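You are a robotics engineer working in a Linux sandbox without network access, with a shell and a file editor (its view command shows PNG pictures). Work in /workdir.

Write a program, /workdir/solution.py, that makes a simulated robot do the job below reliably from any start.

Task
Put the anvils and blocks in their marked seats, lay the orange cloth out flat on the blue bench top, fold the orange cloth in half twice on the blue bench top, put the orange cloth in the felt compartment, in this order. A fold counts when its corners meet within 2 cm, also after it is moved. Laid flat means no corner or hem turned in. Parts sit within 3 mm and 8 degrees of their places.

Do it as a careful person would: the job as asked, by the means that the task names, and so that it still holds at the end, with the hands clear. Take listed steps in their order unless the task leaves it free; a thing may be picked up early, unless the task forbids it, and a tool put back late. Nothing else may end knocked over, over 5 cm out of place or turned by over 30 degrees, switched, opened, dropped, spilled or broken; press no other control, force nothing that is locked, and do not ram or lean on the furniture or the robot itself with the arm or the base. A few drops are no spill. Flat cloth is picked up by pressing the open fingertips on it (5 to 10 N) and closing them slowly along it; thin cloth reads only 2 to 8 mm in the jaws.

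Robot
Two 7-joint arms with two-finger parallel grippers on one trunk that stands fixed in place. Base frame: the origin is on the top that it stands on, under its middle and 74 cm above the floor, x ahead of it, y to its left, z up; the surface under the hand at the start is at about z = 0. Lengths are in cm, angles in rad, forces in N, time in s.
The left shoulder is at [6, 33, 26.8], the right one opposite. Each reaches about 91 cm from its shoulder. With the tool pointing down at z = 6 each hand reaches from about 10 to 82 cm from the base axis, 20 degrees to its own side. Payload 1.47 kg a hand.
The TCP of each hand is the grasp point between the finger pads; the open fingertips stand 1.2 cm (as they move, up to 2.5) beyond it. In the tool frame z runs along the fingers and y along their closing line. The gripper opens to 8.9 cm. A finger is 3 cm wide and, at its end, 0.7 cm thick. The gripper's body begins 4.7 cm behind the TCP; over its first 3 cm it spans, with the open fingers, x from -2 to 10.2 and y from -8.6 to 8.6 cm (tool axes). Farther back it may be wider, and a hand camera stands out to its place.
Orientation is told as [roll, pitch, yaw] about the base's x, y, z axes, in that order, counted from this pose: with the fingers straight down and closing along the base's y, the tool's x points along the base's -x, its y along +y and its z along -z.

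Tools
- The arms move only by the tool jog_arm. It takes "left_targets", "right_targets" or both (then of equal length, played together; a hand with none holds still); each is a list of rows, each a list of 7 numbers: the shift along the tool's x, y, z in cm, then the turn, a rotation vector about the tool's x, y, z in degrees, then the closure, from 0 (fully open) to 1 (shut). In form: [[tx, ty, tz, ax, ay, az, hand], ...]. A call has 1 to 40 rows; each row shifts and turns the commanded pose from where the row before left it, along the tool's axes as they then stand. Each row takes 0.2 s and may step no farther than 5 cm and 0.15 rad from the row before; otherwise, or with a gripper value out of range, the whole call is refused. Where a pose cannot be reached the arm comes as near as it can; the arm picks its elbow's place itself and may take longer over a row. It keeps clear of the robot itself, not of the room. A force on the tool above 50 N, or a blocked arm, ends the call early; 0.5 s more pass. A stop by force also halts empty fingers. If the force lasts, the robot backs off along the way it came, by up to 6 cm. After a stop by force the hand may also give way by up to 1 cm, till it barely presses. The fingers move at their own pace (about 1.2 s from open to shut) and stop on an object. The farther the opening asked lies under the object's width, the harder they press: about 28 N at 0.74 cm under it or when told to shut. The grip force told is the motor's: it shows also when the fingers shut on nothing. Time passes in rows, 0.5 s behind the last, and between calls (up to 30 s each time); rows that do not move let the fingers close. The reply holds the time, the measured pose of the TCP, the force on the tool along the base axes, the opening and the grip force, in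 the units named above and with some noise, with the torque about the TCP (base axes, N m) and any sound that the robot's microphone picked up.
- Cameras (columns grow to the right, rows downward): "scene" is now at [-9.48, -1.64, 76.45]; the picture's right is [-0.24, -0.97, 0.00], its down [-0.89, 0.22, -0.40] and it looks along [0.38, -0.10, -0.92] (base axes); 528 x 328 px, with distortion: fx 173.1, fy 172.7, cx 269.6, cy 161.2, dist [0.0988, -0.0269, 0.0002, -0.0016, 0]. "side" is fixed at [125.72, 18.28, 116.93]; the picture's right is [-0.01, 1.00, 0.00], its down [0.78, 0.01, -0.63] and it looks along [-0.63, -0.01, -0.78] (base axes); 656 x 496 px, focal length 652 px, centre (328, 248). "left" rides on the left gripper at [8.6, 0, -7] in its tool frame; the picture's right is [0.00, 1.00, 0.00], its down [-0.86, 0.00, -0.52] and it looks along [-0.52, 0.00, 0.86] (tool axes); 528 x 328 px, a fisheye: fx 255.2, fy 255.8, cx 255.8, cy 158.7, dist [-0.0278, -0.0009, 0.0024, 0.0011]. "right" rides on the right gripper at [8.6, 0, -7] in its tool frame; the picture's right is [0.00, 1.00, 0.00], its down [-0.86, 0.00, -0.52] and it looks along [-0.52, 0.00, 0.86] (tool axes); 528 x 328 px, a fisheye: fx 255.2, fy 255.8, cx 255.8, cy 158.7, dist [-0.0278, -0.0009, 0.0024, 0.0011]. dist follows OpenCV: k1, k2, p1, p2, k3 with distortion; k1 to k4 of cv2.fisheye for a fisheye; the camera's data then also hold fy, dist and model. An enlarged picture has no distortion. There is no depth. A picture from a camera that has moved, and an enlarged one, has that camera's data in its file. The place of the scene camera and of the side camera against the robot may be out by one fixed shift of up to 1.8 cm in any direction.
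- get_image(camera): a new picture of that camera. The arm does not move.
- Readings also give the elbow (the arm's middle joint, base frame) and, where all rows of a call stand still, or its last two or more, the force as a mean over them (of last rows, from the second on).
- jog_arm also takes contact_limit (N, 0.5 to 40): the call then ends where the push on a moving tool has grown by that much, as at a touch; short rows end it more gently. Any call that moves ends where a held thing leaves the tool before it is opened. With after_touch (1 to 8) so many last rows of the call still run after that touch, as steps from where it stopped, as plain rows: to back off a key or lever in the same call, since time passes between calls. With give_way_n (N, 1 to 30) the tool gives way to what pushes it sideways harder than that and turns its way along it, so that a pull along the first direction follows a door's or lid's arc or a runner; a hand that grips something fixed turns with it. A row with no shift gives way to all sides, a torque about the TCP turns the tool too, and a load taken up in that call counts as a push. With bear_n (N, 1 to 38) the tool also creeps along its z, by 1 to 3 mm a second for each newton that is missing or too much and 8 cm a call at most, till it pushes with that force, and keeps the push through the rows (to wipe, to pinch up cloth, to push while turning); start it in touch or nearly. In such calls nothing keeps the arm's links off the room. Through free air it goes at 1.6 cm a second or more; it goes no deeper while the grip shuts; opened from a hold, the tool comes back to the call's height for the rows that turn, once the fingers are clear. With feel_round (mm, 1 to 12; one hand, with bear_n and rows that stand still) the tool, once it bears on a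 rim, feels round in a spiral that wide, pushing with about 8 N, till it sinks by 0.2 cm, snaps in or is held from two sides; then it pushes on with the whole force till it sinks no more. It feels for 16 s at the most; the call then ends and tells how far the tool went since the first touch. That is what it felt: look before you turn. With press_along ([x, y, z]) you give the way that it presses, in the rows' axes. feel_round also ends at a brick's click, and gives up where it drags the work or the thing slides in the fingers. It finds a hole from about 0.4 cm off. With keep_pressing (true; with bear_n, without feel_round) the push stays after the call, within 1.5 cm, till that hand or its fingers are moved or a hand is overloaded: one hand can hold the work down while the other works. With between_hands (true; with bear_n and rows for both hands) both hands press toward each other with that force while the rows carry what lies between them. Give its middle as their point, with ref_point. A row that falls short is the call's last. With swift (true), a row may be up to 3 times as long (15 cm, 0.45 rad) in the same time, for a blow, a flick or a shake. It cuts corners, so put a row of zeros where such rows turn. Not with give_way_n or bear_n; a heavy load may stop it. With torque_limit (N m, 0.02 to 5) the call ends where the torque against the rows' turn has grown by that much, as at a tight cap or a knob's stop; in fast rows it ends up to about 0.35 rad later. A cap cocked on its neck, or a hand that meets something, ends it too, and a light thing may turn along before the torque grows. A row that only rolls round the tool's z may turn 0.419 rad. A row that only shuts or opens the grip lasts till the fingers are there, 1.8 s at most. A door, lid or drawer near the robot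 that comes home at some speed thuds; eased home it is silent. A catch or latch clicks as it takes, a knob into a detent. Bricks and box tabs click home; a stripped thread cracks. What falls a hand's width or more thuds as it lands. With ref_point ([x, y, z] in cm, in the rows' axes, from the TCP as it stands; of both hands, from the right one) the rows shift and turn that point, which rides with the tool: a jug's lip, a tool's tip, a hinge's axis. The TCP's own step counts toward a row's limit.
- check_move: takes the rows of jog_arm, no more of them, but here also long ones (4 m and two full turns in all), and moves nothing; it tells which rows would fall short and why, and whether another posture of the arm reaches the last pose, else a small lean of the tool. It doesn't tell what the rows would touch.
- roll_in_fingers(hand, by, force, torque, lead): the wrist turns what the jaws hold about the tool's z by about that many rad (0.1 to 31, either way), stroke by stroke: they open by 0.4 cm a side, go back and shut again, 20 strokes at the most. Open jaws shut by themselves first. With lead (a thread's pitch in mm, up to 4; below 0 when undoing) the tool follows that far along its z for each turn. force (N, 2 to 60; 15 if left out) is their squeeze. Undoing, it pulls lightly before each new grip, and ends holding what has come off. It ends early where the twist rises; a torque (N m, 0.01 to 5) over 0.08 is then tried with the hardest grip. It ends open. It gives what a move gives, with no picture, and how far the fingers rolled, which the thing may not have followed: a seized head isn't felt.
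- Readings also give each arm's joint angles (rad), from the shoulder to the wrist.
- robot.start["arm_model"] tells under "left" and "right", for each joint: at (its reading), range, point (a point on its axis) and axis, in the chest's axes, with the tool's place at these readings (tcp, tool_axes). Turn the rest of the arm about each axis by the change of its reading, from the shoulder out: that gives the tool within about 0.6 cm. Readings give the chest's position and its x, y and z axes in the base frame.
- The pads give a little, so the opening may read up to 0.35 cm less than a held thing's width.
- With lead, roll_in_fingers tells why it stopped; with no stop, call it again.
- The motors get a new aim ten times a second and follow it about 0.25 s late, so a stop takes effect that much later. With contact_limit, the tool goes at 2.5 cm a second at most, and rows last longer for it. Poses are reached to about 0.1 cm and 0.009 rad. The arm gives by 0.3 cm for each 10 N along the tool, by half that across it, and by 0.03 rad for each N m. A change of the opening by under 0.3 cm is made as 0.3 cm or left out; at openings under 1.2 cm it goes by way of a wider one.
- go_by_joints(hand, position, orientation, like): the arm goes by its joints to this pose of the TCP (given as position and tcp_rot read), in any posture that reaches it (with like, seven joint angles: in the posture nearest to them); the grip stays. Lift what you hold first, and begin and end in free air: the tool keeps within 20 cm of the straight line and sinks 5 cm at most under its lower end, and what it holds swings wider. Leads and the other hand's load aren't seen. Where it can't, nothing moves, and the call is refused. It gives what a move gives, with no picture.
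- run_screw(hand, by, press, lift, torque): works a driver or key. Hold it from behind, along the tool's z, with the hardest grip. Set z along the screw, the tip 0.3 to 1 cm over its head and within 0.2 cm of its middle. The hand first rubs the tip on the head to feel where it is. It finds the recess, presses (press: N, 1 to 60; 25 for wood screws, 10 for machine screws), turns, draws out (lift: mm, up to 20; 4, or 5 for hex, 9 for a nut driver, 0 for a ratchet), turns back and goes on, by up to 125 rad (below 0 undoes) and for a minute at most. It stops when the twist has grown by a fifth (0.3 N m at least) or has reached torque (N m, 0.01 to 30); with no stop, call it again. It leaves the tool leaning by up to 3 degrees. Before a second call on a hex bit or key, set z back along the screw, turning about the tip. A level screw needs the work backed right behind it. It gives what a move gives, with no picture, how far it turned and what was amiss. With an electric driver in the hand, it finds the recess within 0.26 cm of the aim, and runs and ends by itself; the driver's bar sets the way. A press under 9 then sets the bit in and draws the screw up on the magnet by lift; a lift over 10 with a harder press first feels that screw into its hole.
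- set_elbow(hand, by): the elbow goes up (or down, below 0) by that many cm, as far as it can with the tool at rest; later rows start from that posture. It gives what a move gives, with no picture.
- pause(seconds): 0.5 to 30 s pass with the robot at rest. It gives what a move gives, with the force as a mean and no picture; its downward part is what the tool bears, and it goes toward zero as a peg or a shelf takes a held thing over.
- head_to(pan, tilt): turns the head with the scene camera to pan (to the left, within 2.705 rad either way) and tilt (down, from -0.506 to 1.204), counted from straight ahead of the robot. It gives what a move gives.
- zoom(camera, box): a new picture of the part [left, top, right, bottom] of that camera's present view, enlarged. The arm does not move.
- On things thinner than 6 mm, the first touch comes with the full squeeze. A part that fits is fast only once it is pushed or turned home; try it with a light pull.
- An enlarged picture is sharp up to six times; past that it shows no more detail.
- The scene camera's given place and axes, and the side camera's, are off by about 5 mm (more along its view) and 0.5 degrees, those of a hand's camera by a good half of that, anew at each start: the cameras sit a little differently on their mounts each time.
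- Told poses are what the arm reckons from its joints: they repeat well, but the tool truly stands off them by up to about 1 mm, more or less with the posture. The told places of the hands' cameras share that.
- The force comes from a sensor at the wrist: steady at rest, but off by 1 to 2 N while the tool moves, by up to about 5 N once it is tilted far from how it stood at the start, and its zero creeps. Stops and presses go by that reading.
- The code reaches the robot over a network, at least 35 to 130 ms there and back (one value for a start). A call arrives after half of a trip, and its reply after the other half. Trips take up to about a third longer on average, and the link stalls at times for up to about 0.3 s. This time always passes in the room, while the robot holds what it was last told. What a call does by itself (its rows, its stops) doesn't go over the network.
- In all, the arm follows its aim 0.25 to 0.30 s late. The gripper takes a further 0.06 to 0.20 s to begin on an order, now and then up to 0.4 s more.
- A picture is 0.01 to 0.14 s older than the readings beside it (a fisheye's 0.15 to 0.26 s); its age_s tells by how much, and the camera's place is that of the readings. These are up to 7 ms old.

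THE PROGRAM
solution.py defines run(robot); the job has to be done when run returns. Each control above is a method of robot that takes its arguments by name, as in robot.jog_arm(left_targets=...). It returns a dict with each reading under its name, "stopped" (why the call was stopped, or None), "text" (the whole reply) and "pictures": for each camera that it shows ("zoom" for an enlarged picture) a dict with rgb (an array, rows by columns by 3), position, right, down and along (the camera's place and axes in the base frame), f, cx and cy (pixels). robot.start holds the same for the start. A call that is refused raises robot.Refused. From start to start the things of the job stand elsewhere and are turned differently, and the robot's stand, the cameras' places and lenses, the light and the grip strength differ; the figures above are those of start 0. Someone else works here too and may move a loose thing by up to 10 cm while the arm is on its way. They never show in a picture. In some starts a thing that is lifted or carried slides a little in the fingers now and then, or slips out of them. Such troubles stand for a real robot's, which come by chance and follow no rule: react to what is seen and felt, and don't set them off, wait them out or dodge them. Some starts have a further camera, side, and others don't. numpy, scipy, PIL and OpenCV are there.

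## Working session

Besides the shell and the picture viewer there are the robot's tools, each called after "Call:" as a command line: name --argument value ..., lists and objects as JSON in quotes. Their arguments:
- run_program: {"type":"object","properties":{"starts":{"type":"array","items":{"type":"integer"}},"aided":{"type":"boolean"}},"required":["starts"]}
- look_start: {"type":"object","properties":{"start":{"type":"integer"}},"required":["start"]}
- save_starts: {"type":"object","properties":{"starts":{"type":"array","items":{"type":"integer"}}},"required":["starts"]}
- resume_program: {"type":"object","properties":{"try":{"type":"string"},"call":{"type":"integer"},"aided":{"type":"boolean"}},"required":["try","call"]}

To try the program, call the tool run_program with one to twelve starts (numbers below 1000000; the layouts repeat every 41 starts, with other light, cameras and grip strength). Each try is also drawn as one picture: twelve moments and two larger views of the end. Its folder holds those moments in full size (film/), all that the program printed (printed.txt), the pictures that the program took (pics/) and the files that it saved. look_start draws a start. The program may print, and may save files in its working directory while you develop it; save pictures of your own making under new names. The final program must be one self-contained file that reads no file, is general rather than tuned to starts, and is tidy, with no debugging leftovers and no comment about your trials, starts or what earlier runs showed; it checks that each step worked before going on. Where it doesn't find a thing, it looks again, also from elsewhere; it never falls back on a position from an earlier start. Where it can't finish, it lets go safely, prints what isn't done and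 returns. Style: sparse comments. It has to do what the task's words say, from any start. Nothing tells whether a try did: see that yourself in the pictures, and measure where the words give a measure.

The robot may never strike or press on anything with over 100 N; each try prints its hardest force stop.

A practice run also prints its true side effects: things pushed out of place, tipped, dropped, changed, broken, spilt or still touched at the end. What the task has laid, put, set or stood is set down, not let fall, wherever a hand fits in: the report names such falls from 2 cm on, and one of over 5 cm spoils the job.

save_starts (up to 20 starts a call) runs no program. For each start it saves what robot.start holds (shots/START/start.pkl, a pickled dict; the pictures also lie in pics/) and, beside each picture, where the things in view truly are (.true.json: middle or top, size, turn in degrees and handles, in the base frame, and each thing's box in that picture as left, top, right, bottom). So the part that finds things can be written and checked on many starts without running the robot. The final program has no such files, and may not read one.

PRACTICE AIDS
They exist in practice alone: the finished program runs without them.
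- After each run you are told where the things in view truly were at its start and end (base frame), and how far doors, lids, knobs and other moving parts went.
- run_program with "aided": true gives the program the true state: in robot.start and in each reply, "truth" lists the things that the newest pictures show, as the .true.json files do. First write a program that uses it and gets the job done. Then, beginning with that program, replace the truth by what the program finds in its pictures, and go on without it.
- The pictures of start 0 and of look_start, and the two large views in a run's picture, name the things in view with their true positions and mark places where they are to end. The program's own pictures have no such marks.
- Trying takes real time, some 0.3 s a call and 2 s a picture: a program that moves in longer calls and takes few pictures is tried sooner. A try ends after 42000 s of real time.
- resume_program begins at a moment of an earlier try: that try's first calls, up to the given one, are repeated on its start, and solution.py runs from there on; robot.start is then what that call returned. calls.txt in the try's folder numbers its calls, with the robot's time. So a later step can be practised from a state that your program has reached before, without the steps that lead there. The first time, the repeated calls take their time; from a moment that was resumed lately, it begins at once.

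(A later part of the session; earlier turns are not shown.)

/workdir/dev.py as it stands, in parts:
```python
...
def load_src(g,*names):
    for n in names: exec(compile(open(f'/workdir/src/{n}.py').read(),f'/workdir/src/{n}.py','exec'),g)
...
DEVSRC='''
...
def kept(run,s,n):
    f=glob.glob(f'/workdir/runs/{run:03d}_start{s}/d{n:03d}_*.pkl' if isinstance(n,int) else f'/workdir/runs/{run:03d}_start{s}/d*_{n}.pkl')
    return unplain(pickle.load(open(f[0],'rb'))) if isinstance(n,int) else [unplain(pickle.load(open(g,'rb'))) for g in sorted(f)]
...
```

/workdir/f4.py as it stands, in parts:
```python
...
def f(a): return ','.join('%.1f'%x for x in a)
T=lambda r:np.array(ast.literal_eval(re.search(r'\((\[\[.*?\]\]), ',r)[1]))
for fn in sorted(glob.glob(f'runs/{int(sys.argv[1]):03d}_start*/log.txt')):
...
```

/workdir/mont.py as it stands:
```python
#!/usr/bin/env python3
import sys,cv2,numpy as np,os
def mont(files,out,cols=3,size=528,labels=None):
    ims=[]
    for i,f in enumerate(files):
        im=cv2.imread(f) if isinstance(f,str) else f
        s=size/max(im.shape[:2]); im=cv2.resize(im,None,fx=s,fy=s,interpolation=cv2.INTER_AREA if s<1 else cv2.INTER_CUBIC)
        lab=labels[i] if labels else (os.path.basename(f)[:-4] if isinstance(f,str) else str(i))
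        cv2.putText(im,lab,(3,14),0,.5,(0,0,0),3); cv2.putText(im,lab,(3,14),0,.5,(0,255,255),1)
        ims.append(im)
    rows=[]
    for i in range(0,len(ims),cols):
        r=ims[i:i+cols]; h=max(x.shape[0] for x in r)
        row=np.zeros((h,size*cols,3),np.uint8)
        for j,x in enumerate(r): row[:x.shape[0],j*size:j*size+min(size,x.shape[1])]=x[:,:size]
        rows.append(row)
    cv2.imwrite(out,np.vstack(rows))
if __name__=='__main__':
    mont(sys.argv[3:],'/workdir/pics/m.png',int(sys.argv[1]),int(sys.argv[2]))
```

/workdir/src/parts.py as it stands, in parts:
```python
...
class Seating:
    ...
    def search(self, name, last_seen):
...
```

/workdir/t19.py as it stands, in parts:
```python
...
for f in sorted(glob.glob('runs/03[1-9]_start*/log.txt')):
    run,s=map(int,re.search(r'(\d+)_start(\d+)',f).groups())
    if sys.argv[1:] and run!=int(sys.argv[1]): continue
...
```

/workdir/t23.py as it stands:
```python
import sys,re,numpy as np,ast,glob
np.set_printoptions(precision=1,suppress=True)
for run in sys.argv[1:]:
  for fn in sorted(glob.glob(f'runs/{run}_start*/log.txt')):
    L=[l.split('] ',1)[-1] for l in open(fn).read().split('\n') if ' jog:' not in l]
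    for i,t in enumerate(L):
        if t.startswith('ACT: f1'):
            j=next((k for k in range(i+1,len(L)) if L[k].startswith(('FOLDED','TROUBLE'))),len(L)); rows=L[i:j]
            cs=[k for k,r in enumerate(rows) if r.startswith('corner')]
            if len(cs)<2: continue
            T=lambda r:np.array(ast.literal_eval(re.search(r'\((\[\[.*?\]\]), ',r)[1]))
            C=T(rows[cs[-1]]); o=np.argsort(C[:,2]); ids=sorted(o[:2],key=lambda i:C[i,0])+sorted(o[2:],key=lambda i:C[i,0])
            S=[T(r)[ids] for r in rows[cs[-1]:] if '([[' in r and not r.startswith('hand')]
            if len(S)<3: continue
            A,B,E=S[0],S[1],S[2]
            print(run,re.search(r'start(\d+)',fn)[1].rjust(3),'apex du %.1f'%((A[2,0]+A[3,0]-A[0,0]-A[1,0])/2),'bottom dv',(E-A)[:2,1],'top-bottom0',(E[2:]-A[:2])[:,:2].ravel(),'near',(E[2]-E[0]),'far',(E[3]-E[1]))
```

```bash
cd /workdir; python t23.py 037 | cut -c5-
```

```text
103 apex du -1.1 bottom dv [-1.7 -1. ] top-bottom0 [ 0.2 -2.4  0.5 -0.2] near [ 0.3 -0.7  0.1] far [ 0.4  0.8 -0.1]
103 apex du 0.8 bottom dv [-0.3 -0.6] top-bottom0 [ 0.9 -1.   0.7 -0.1] near [ 0.9 -0.7 -0.1] far [ 0.9  0.5 -0.3]
107 apex du 0.7 bottom dv [ 0.1 -0.8] top-bottom0 [ 0.7 -0.4  0.8 -0.2] near [ 0.8 -0.5  0.3] far [0.7 0.6 0. ]
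107 apex du 0.0 bottom dv [-1.1 -1. ] top-bottom0 [ 0.9 -0.8  0.9  0.1] near [0.6 0.3 0.6] far [0.4 1.1 0. ]
107 apex du 0.3 bottom dv [ 0.2 -1.1] top-bottom0 [ 0.7 -0.3  0.5 -0.1] near [ 0.6 -0.5  0. ] far [0.4 1.  1. ]
108 apex du -2.2 bottom dv [-3.2 -2.1] top-bottom0 [ 0.1 -1.4 -1.2 -1.7] near [-0.8  1.8  0.3] far [-2.1  0.4  1.1]
108 apex du -3.1 bottom dv [-3.  -1.1] top-bottom0 [ 0.3 -1.3  0.1 -2.1] near [-0.8  1.7  0.4] far [-0.7 -1.   0.9]
108 apex du -0.4 bottom dv [-3.5 -0.6] top-bottom0 [ 0.4 -1.4  0.8 -0.2] near [-0.2  2.1  0.3] far [0.5 0.4 0.1]
108 apex du -0.1 bottom dv [-3.9 -1.1] top-bottom0 [ 0.6 -1.5  0.6 -0.4] near [-0.5  2.4  0.2] far [0.6 0.7 0.2]
108 apex du -0.3 bottom dv [-3.6 -0.5] top-bottom0 [ 0.4 -1.3  0.6 -0.4] near [-0.5  2.3  0.2] far [0.2 0.1 0.4]
108 apex du 0.1 bottom dv [-4.7 -0.2] top-bottom0 [ 0.6 -1.5  0.8  0. ] near [0.  3.2 0.3] far [0.3 0.2 0.3]
108 apex du 0.6 bottom dv [ 0.1 -0.6] top-bottom0 [ 1.2 -1.3  0.9  0.2] near [ 1.5 -1.4  0.6] far [0.9 0.8 0. ]
108 apex du -0.3 bottom dv [ 0.2 -1.2] top-bottom0 [ 0.7 -0.7  0.8  0.2] near [ 0.7 -0.9  0.1] far [0.7 1.4 0. ]
110 apex du -0.1 bottom dv [-0.2 -0.7] top-bottom0 [ 0.5 -0.9  0.8 -0.1] near [ 0.6 -0.7  0.5] far [0.6 0.6 0. ]
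110 apex du 1.3 bottom dv [-1.  1.] top-bottom0 [ 1.  -0.7  1.7  5.9] near [0.7 0.3 0. ] far [0.6 4.9 0. ]
110 apex du -0.8 bottom dv [ 0.  -1.2] top-bottom0 [ 1.   0.2  0.3 -0.1] near [0.9 0.2 0.1] far [0.3 1.1 0.1]
110 apex du 0.9 bottom dv [-0.7 -0.6] top-bottom0 [ 1.  -0.8  1.1  0. ] near [ 0.9 -0.1  0.1] far [1.3 0.6 0.2]
111 apex du -2.3 bottom dv [-2.4 -2.9] top-bottom0 [ 0.1 -1.3 -1.7 -2. ] near [-0.6  1.1  0.1] far [-2.   0.9  0.9]
111 apex du -0.8 bottom dv [-3.6 -0.7] top-bottom0 [ 0.9 -3.2  0.5 -1.1] near [0.4 0.4 0.1] far [ 0.1 -0.4  0.7]
111 apex du -0.6 bottom dv [ 0. -1.] top-bottom0 [ 0.6 -1.   0.7 -0.3] near [ 0.9 -1.   0.1] far [0.6 0.7 0. ]
111 apex du -1.7 bottom dv [ 0.  -0.9] top-bottom0 [ 0.6 -0.8  0.  -0.2] near [ 0.7 -0.8  0.1] far [-0.3  0.7  0.1]
111 apex du -1.0 bottom dv [ 0.3 -1.2] top-bottom0 [-0.1 -0.6  1.  -0.1] near [ 0.2 -0.9  0.1] far [0.9 1.1 0.1]
 82 apex du 0.0 bottom dv [ 0.8 -1.2] top-bottom0 [ 0.4 -0.3  1.3 -0.5] near [ 0.6 -1.1  0.2] far [1.  0.7 0.6]
 82 apex du -0.6 bottom dv [-0.7 -0.4] top-bottom0 [ 0.  -0.9  0.7  0.1] near [ 0.  -0.2  0.2] far [0.4 0.5 0. ]
 83 apex du -0.1 bottom dv [ 0.1 -1.1] top-bottom0 [ 0.5 -0.5  0.8 -0.2] near [ 0.8 -0.6  0.2] far [0.5 0.9 0.1]
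 83 apex du -0.1 bottom dv [-0.5 -1.3] top-bottom0 [ 0.6 -0.7  0.4  0.1] near [ 1.2 -0.2  0. ] far [0.4 1.4 0.2]
 84 apex du -0.4 bottom dv [-0.2 -0.5] top-bottom0 [ 0.6 -0.3  0.5  0.1] near [ 0.9 -0.1  0. ] far [0.4 0.6 0.1]
 84 apex du -0.5 bottom dv [-0.5 -1. ] top-bottom0 [-0.3 -0.7  0.8 -0.2] near [-0.2 -0.2  0.1] far [0.5 0.8 0. ]
 84 apex du -1.1 bottom dv [ 0.5 -1.3] top-bottom0 [-0.1 -0.3  0.7 -0.5] near [-0.2 -0.8  0. ] far [0.7 0.8 0. ]
 84 apex du -1.0 bottom dv [-4.5 -0.4] top-bottom0 [ 1.1 -3.4  0.4  0. ] near [0.2 1.1 0.5] far [-0.1  0.4  0.1]
 96 apex du 0.2 bottom dv [-0.1 -0.7] top-bottom0 [ 0.3 -0.7  0.3  0. ] near [ 0.3 -0.6  0.1] far [0.3 0.7 0.6]
 96 apex du 0.5 bottom dv [-1.2 -0.5] top-bottom0 [ 0.4 -1.   0.   0.5] near [0.5 0.2 0.1] far [0.1 1.  0.1]
 97 apex du 0.2 bottom dv [-0.5 -1.1] top-bottom0 [ 0.6 -0.7  0.9 -0.4] near [ 0.7 -0.2  0.1] far [0.8 0.7 0.2]
 97 apex du 0.5 bottom dv [-2.1 -1.3] top-bottom0 [ 0.2 -2.3  0.5 -0.6] near [ 0.3 -0.2  0.6] far [0.3 0.7 0. ]
 98 apex du -0.0 bottom dv [-0.7 -0.9] top-bottom0 [ 0.8 -1.1  0.8  0. ] near [ 0.5 -0.4  0. ] far [0.8 0.9 0. ]
 98 apex du 0.4 bottom dv [-1.  -2.2] top-bottom0 [ 0.5 -1.   0.9 -0.4] near [0.6 0.  0.2] far [0.9 1.8 0. ]
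 98 apex du -0.2 bottom dv [-0.4 -1.4] top-bottom0 [ 0.5 -0.7 -0.3 -0.5] near [ 0.8 -0.3  0.5] far [-0.4  0.9  1.7]
 98 apex du -0.8 bottom dv [-0.1 -0.9] top-bottom0 [ 0.2 -0.7 -0.1  0. ] near [ 0.5 -0.6  0.2] far [-0.4  0.9  0.2]
```

```bash
cd /workdir; cat > t25.py <<'E'
"""t25.py run [2|4]: the clasps: picture before and after, and true corners (case frame, relative to their mean before)"""
from dev import *
import re,ast
load_src(globals(),"base","shapes"); exec(DEVSRC)
T=lambda r:np.array(ast.literal_eval(re.search(r'\((\[\[.*?\]\]), ',r)[1])); ims=[]
F=lambda C:' | '.join(','.join('%4.1f'%x for x in c) for c in C)
for f in sorted(glob.glob('runs/%03d_start*/log.txt'%int(sys.argv[1]))):
    run,s=map(int,re.search(r'(\d+)_start(\d+)',f).groups())
    L=[l.split('] ',1)[-1] for l in open(f).read().split('\n') if ' jog:' not in l]; st=None
    for i,t in enumerate(L):
        if t.startswith('ACT: f2'): st='2'
        if t.startswith('ACT: st'): st='4'
        if t.startswith('clasped') and st==sys.argv[2]:
            A,B=T(L[i-1]),T(L[i+1]); k=np.argsort(A[:,0])[:int(st)]; k=k[np.argsort(B[k,2])]; o=A[k].mean(0)*[1,1,0]
            print(s,t[9:13],F(A[k]-o),'\n        ',F(B[k]-o))
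            for l in (L[i-1],L[i+1]):
                n=int(re.search(r'#(\d+)',l)[1]); im=cv2.resize(kept(run,s,n)['view'].rgb[...,::-1],(260,260)); im=np.ascontiguousarray(np.rot90(im)); cv2.putText(im,f'{s}#{n} {t[9:13]}',(2,12),0,.45,(0,255,255),1); ims.append(im)
ims=ims[:30]; ims+=[np.zeros_like(ims[0])]*(-len(ims)%6)
cv2.imwrite('pics/m.png',np.vstack([np.hstack(ims[i:i+6]) for i in range(0,len(ims),6)]))
E
python t25.py 37 4
```

```text
103 0.32 -0.1, 0.2,-0.8 |  0.2,-0.0,-1.5 | -0.8, 0.4, 0.2 |  0.6,-0.5,-0.7 
          0.1,-0.0, 1.0 |  0.8,-0.4, 1.0 | -0.8, 0.5, 1.1 |  0.8,-0.7, 1.1
107 0.24  0.5, 0.3,-1.5 | -0.5, 0.7,-0.7 | -0.7,-0.1,-1.2 |  0.5,-0.8,-1.0 
          1.7, 1.1, 0.3 |  0.2, 0.7, 0.7 | -0.3,-0.7, 1.1 |  0.7,-1.2, 1.1
107 0.20  0.8, 0.5,-0.8 | -0.4, 0.7,-0.6 | -0.7,-0.4,-1.3 |  0.4,-0.9,-1.0 
          0.9, 0.6,-1.2 |  0.6, 1.6, 0.3 |  0.7,-0.6, 0.8 |  0.7,-1.4, 1.0
110 0.31  0.2, 0.3,-0.8 |  0.2, 0.4,-1.6 |  0.2,-0.1,-0.5 | -0.8,-0.7,-1.1 
          0.2, 0.1, 0.8 |  0.6,-0.1, 0.8 |  0.2,-0.3, 1.1 | -0.8,-1.0, 1.3
111 0.23  0.9,-0.4,-1.0 | -0.3,-0.3,-0.5 |  0.4, 0.5,-0.2 | -0.9, 0.2,-0.1 
          1.1, 0.0,-1.6 |  0.5, 0.8, 0.5 |  0.4, 1.0, 0.5 | -0.8, 0.7, 0.8
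111 0.16  0.9,-0.5,-1.9 | -0.1,-0.0,-1.2 |  0.6, 0.2,-0.5 | -1.2, 0.4, 0.1 
          0.7, 0.3,-3.1 | -0.1,-0.0,-1.9 |  0.4, 0.3,-1.5 | -1.6, 0.3, 0.8
82 0.23  0.9,-0.1,-1.5 | -0.4, 0.5,-1.0 | -0.4, 0.5,-1.2 | -0.1,-0.9, 0.1 
          0.8,-0.1,-1.8 |  0.6, 0.9, 0.3 |  0.8, 1.0, 0.3 | -0.1,-1.1, 1.0
82 0.23  0.3,-0.2,-1.4 | -0.4, 0.5,-0.3 |  0.3, 0.8,-0.7 | -0.4,-1.1, 0.0 
          0.5,-0.3,-1.6 |  0.1, 0.8,-0.7 |  0.5, 0.7,-0.7 | -0.3,-1.3, 0.9
83 0.27  0.6, 1.2,-1.8 | -0.1,-0.4,-1.1 | -0.2,-0.2,-0.6 | -0.2,-0.7,-1.1 
          1.7, 0.6, 0.6 |  0.3,-0.6, 1.0 | -0.2,-0.4, 1.2 |  0.1,-0.9, 1.3
96 0.31  0.8, 0.3,-1.7 | -0.4, 0.4,-1.0 | -0.6,-0.2,-1.3 |  0.1,-0.6,-1.1 
          0.9,-0.4, 0.9 | -0.2,-0.1, 1.0 | -0.4,-0.7, 1.3 |  0.2,-0.9, 1.3
97 0.32  0.0,-0.1,-1.6 | -0.5, 0.2,-1.5 |  0.2, 0.2,-0.9 |  0.2,-0.4, 0.2 
          0.8,-0.1, 0.7 | -0.1,-0.3, 0.9 |  0.3,-0.3, 0.9 |  0.5,-0.6, 1.0
98 0.33  0.4, 0.6,-1.8 | -0.1, 0.3,-0.9 | -0.6,-0.3,-1.2 |  0.4,-0.5,-1.1 
          1.4, 1.1, 0.2 |  0.3, 1.3, 0.4 | -0.3,-0.6, 0.9 |  0.6,-1.0, 1.0
98 0.20  0.4, 0.6,-1.3 | -0.6, 0.2,-0.9 | -0.6,-0.1,-1.1 |  0.9,-0.7,-0.9 
          0.6, 1.1,-1.7 |  0.9, 1.7, 0.2 |  0.7,-0.2, 0.8 |  1.2,-1.0, 0.9
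```

View /workdir/pics/m.png

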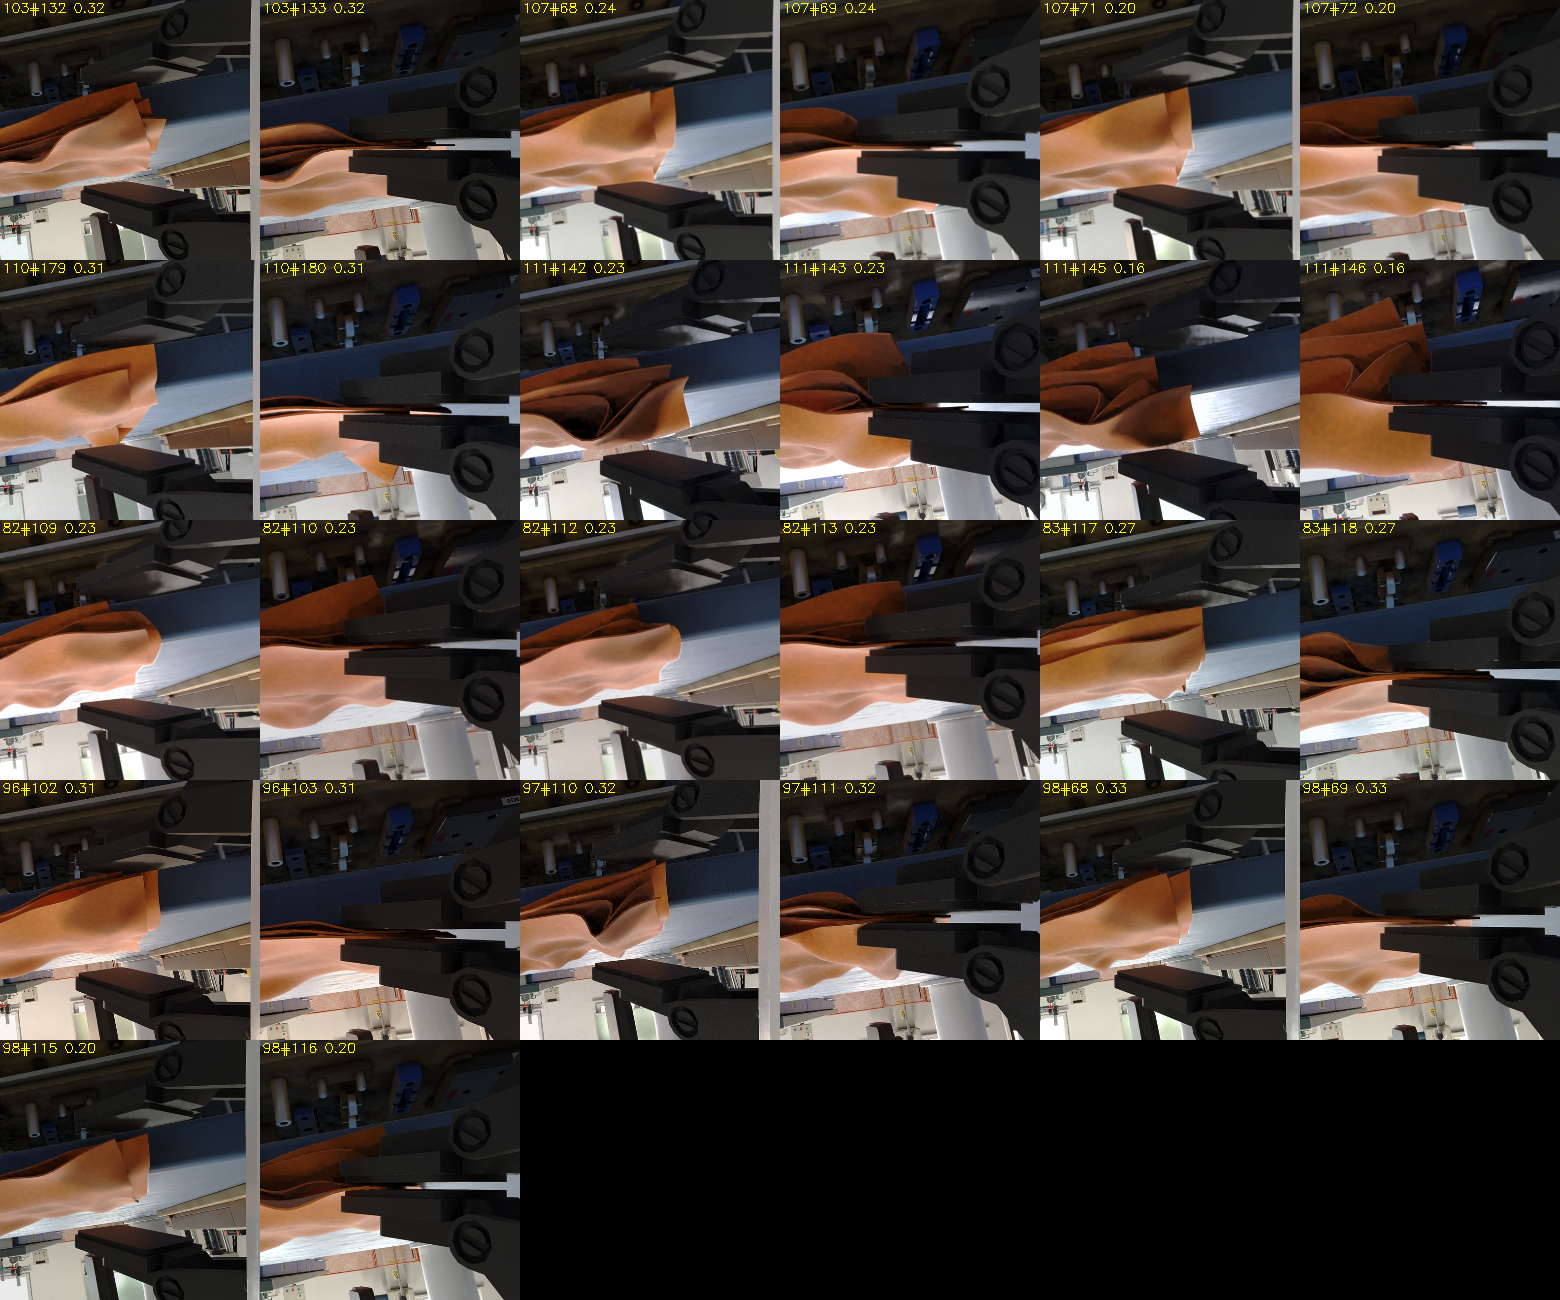

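```bash
cd /workdir; wc -l src/*; cat build.sh
```

```text
    43 src/_x.py
   306 src/base.py
   372 src/cloth.py
   249 src/cloth_v1.txt
   443 src/cloth_v2.txt
   654 src/cloth_v3.txt
   650 src/cloth_v4.txt
   702 src/cloth_v5.txt
   101 src/devhooks.py
    44 src/exp1.py
    26 src/exp10.py
    30 src/exp11.py
    21 src/exp2.py
    17 src/exp3.py
   132 src/exp4.py
    59 src/exp5.py
    50 src/exp6.py
    23 src/exp7.py
    49 src/exp8.py
    15 src/exp9.py
   293 src/fold.py
    13 src/known.py
    33 src/main.py
   346 src/parts.py
    26 src/run_all.py
    27 src/run_cloth.py
    10 src/run_parts.py
    25 src/run_res.py
   168 src/shapes.py
   171 src/spread.py
   269 src/survey.py
   181 src/vision.py
  5548 total
#!/bin/bash
# usage: build.sh main-file [more modules]
cd /workdir/src
m=$1
C="cloth.py spread.py fold.py"
cat base.py shapes.py vision.py survey.py parts.py $C main.py devhooks.py $m.py > ../solution.py
python -m pyflakes ../solution.py 2>/dev/null || python -m py_compile ../solution.py
```

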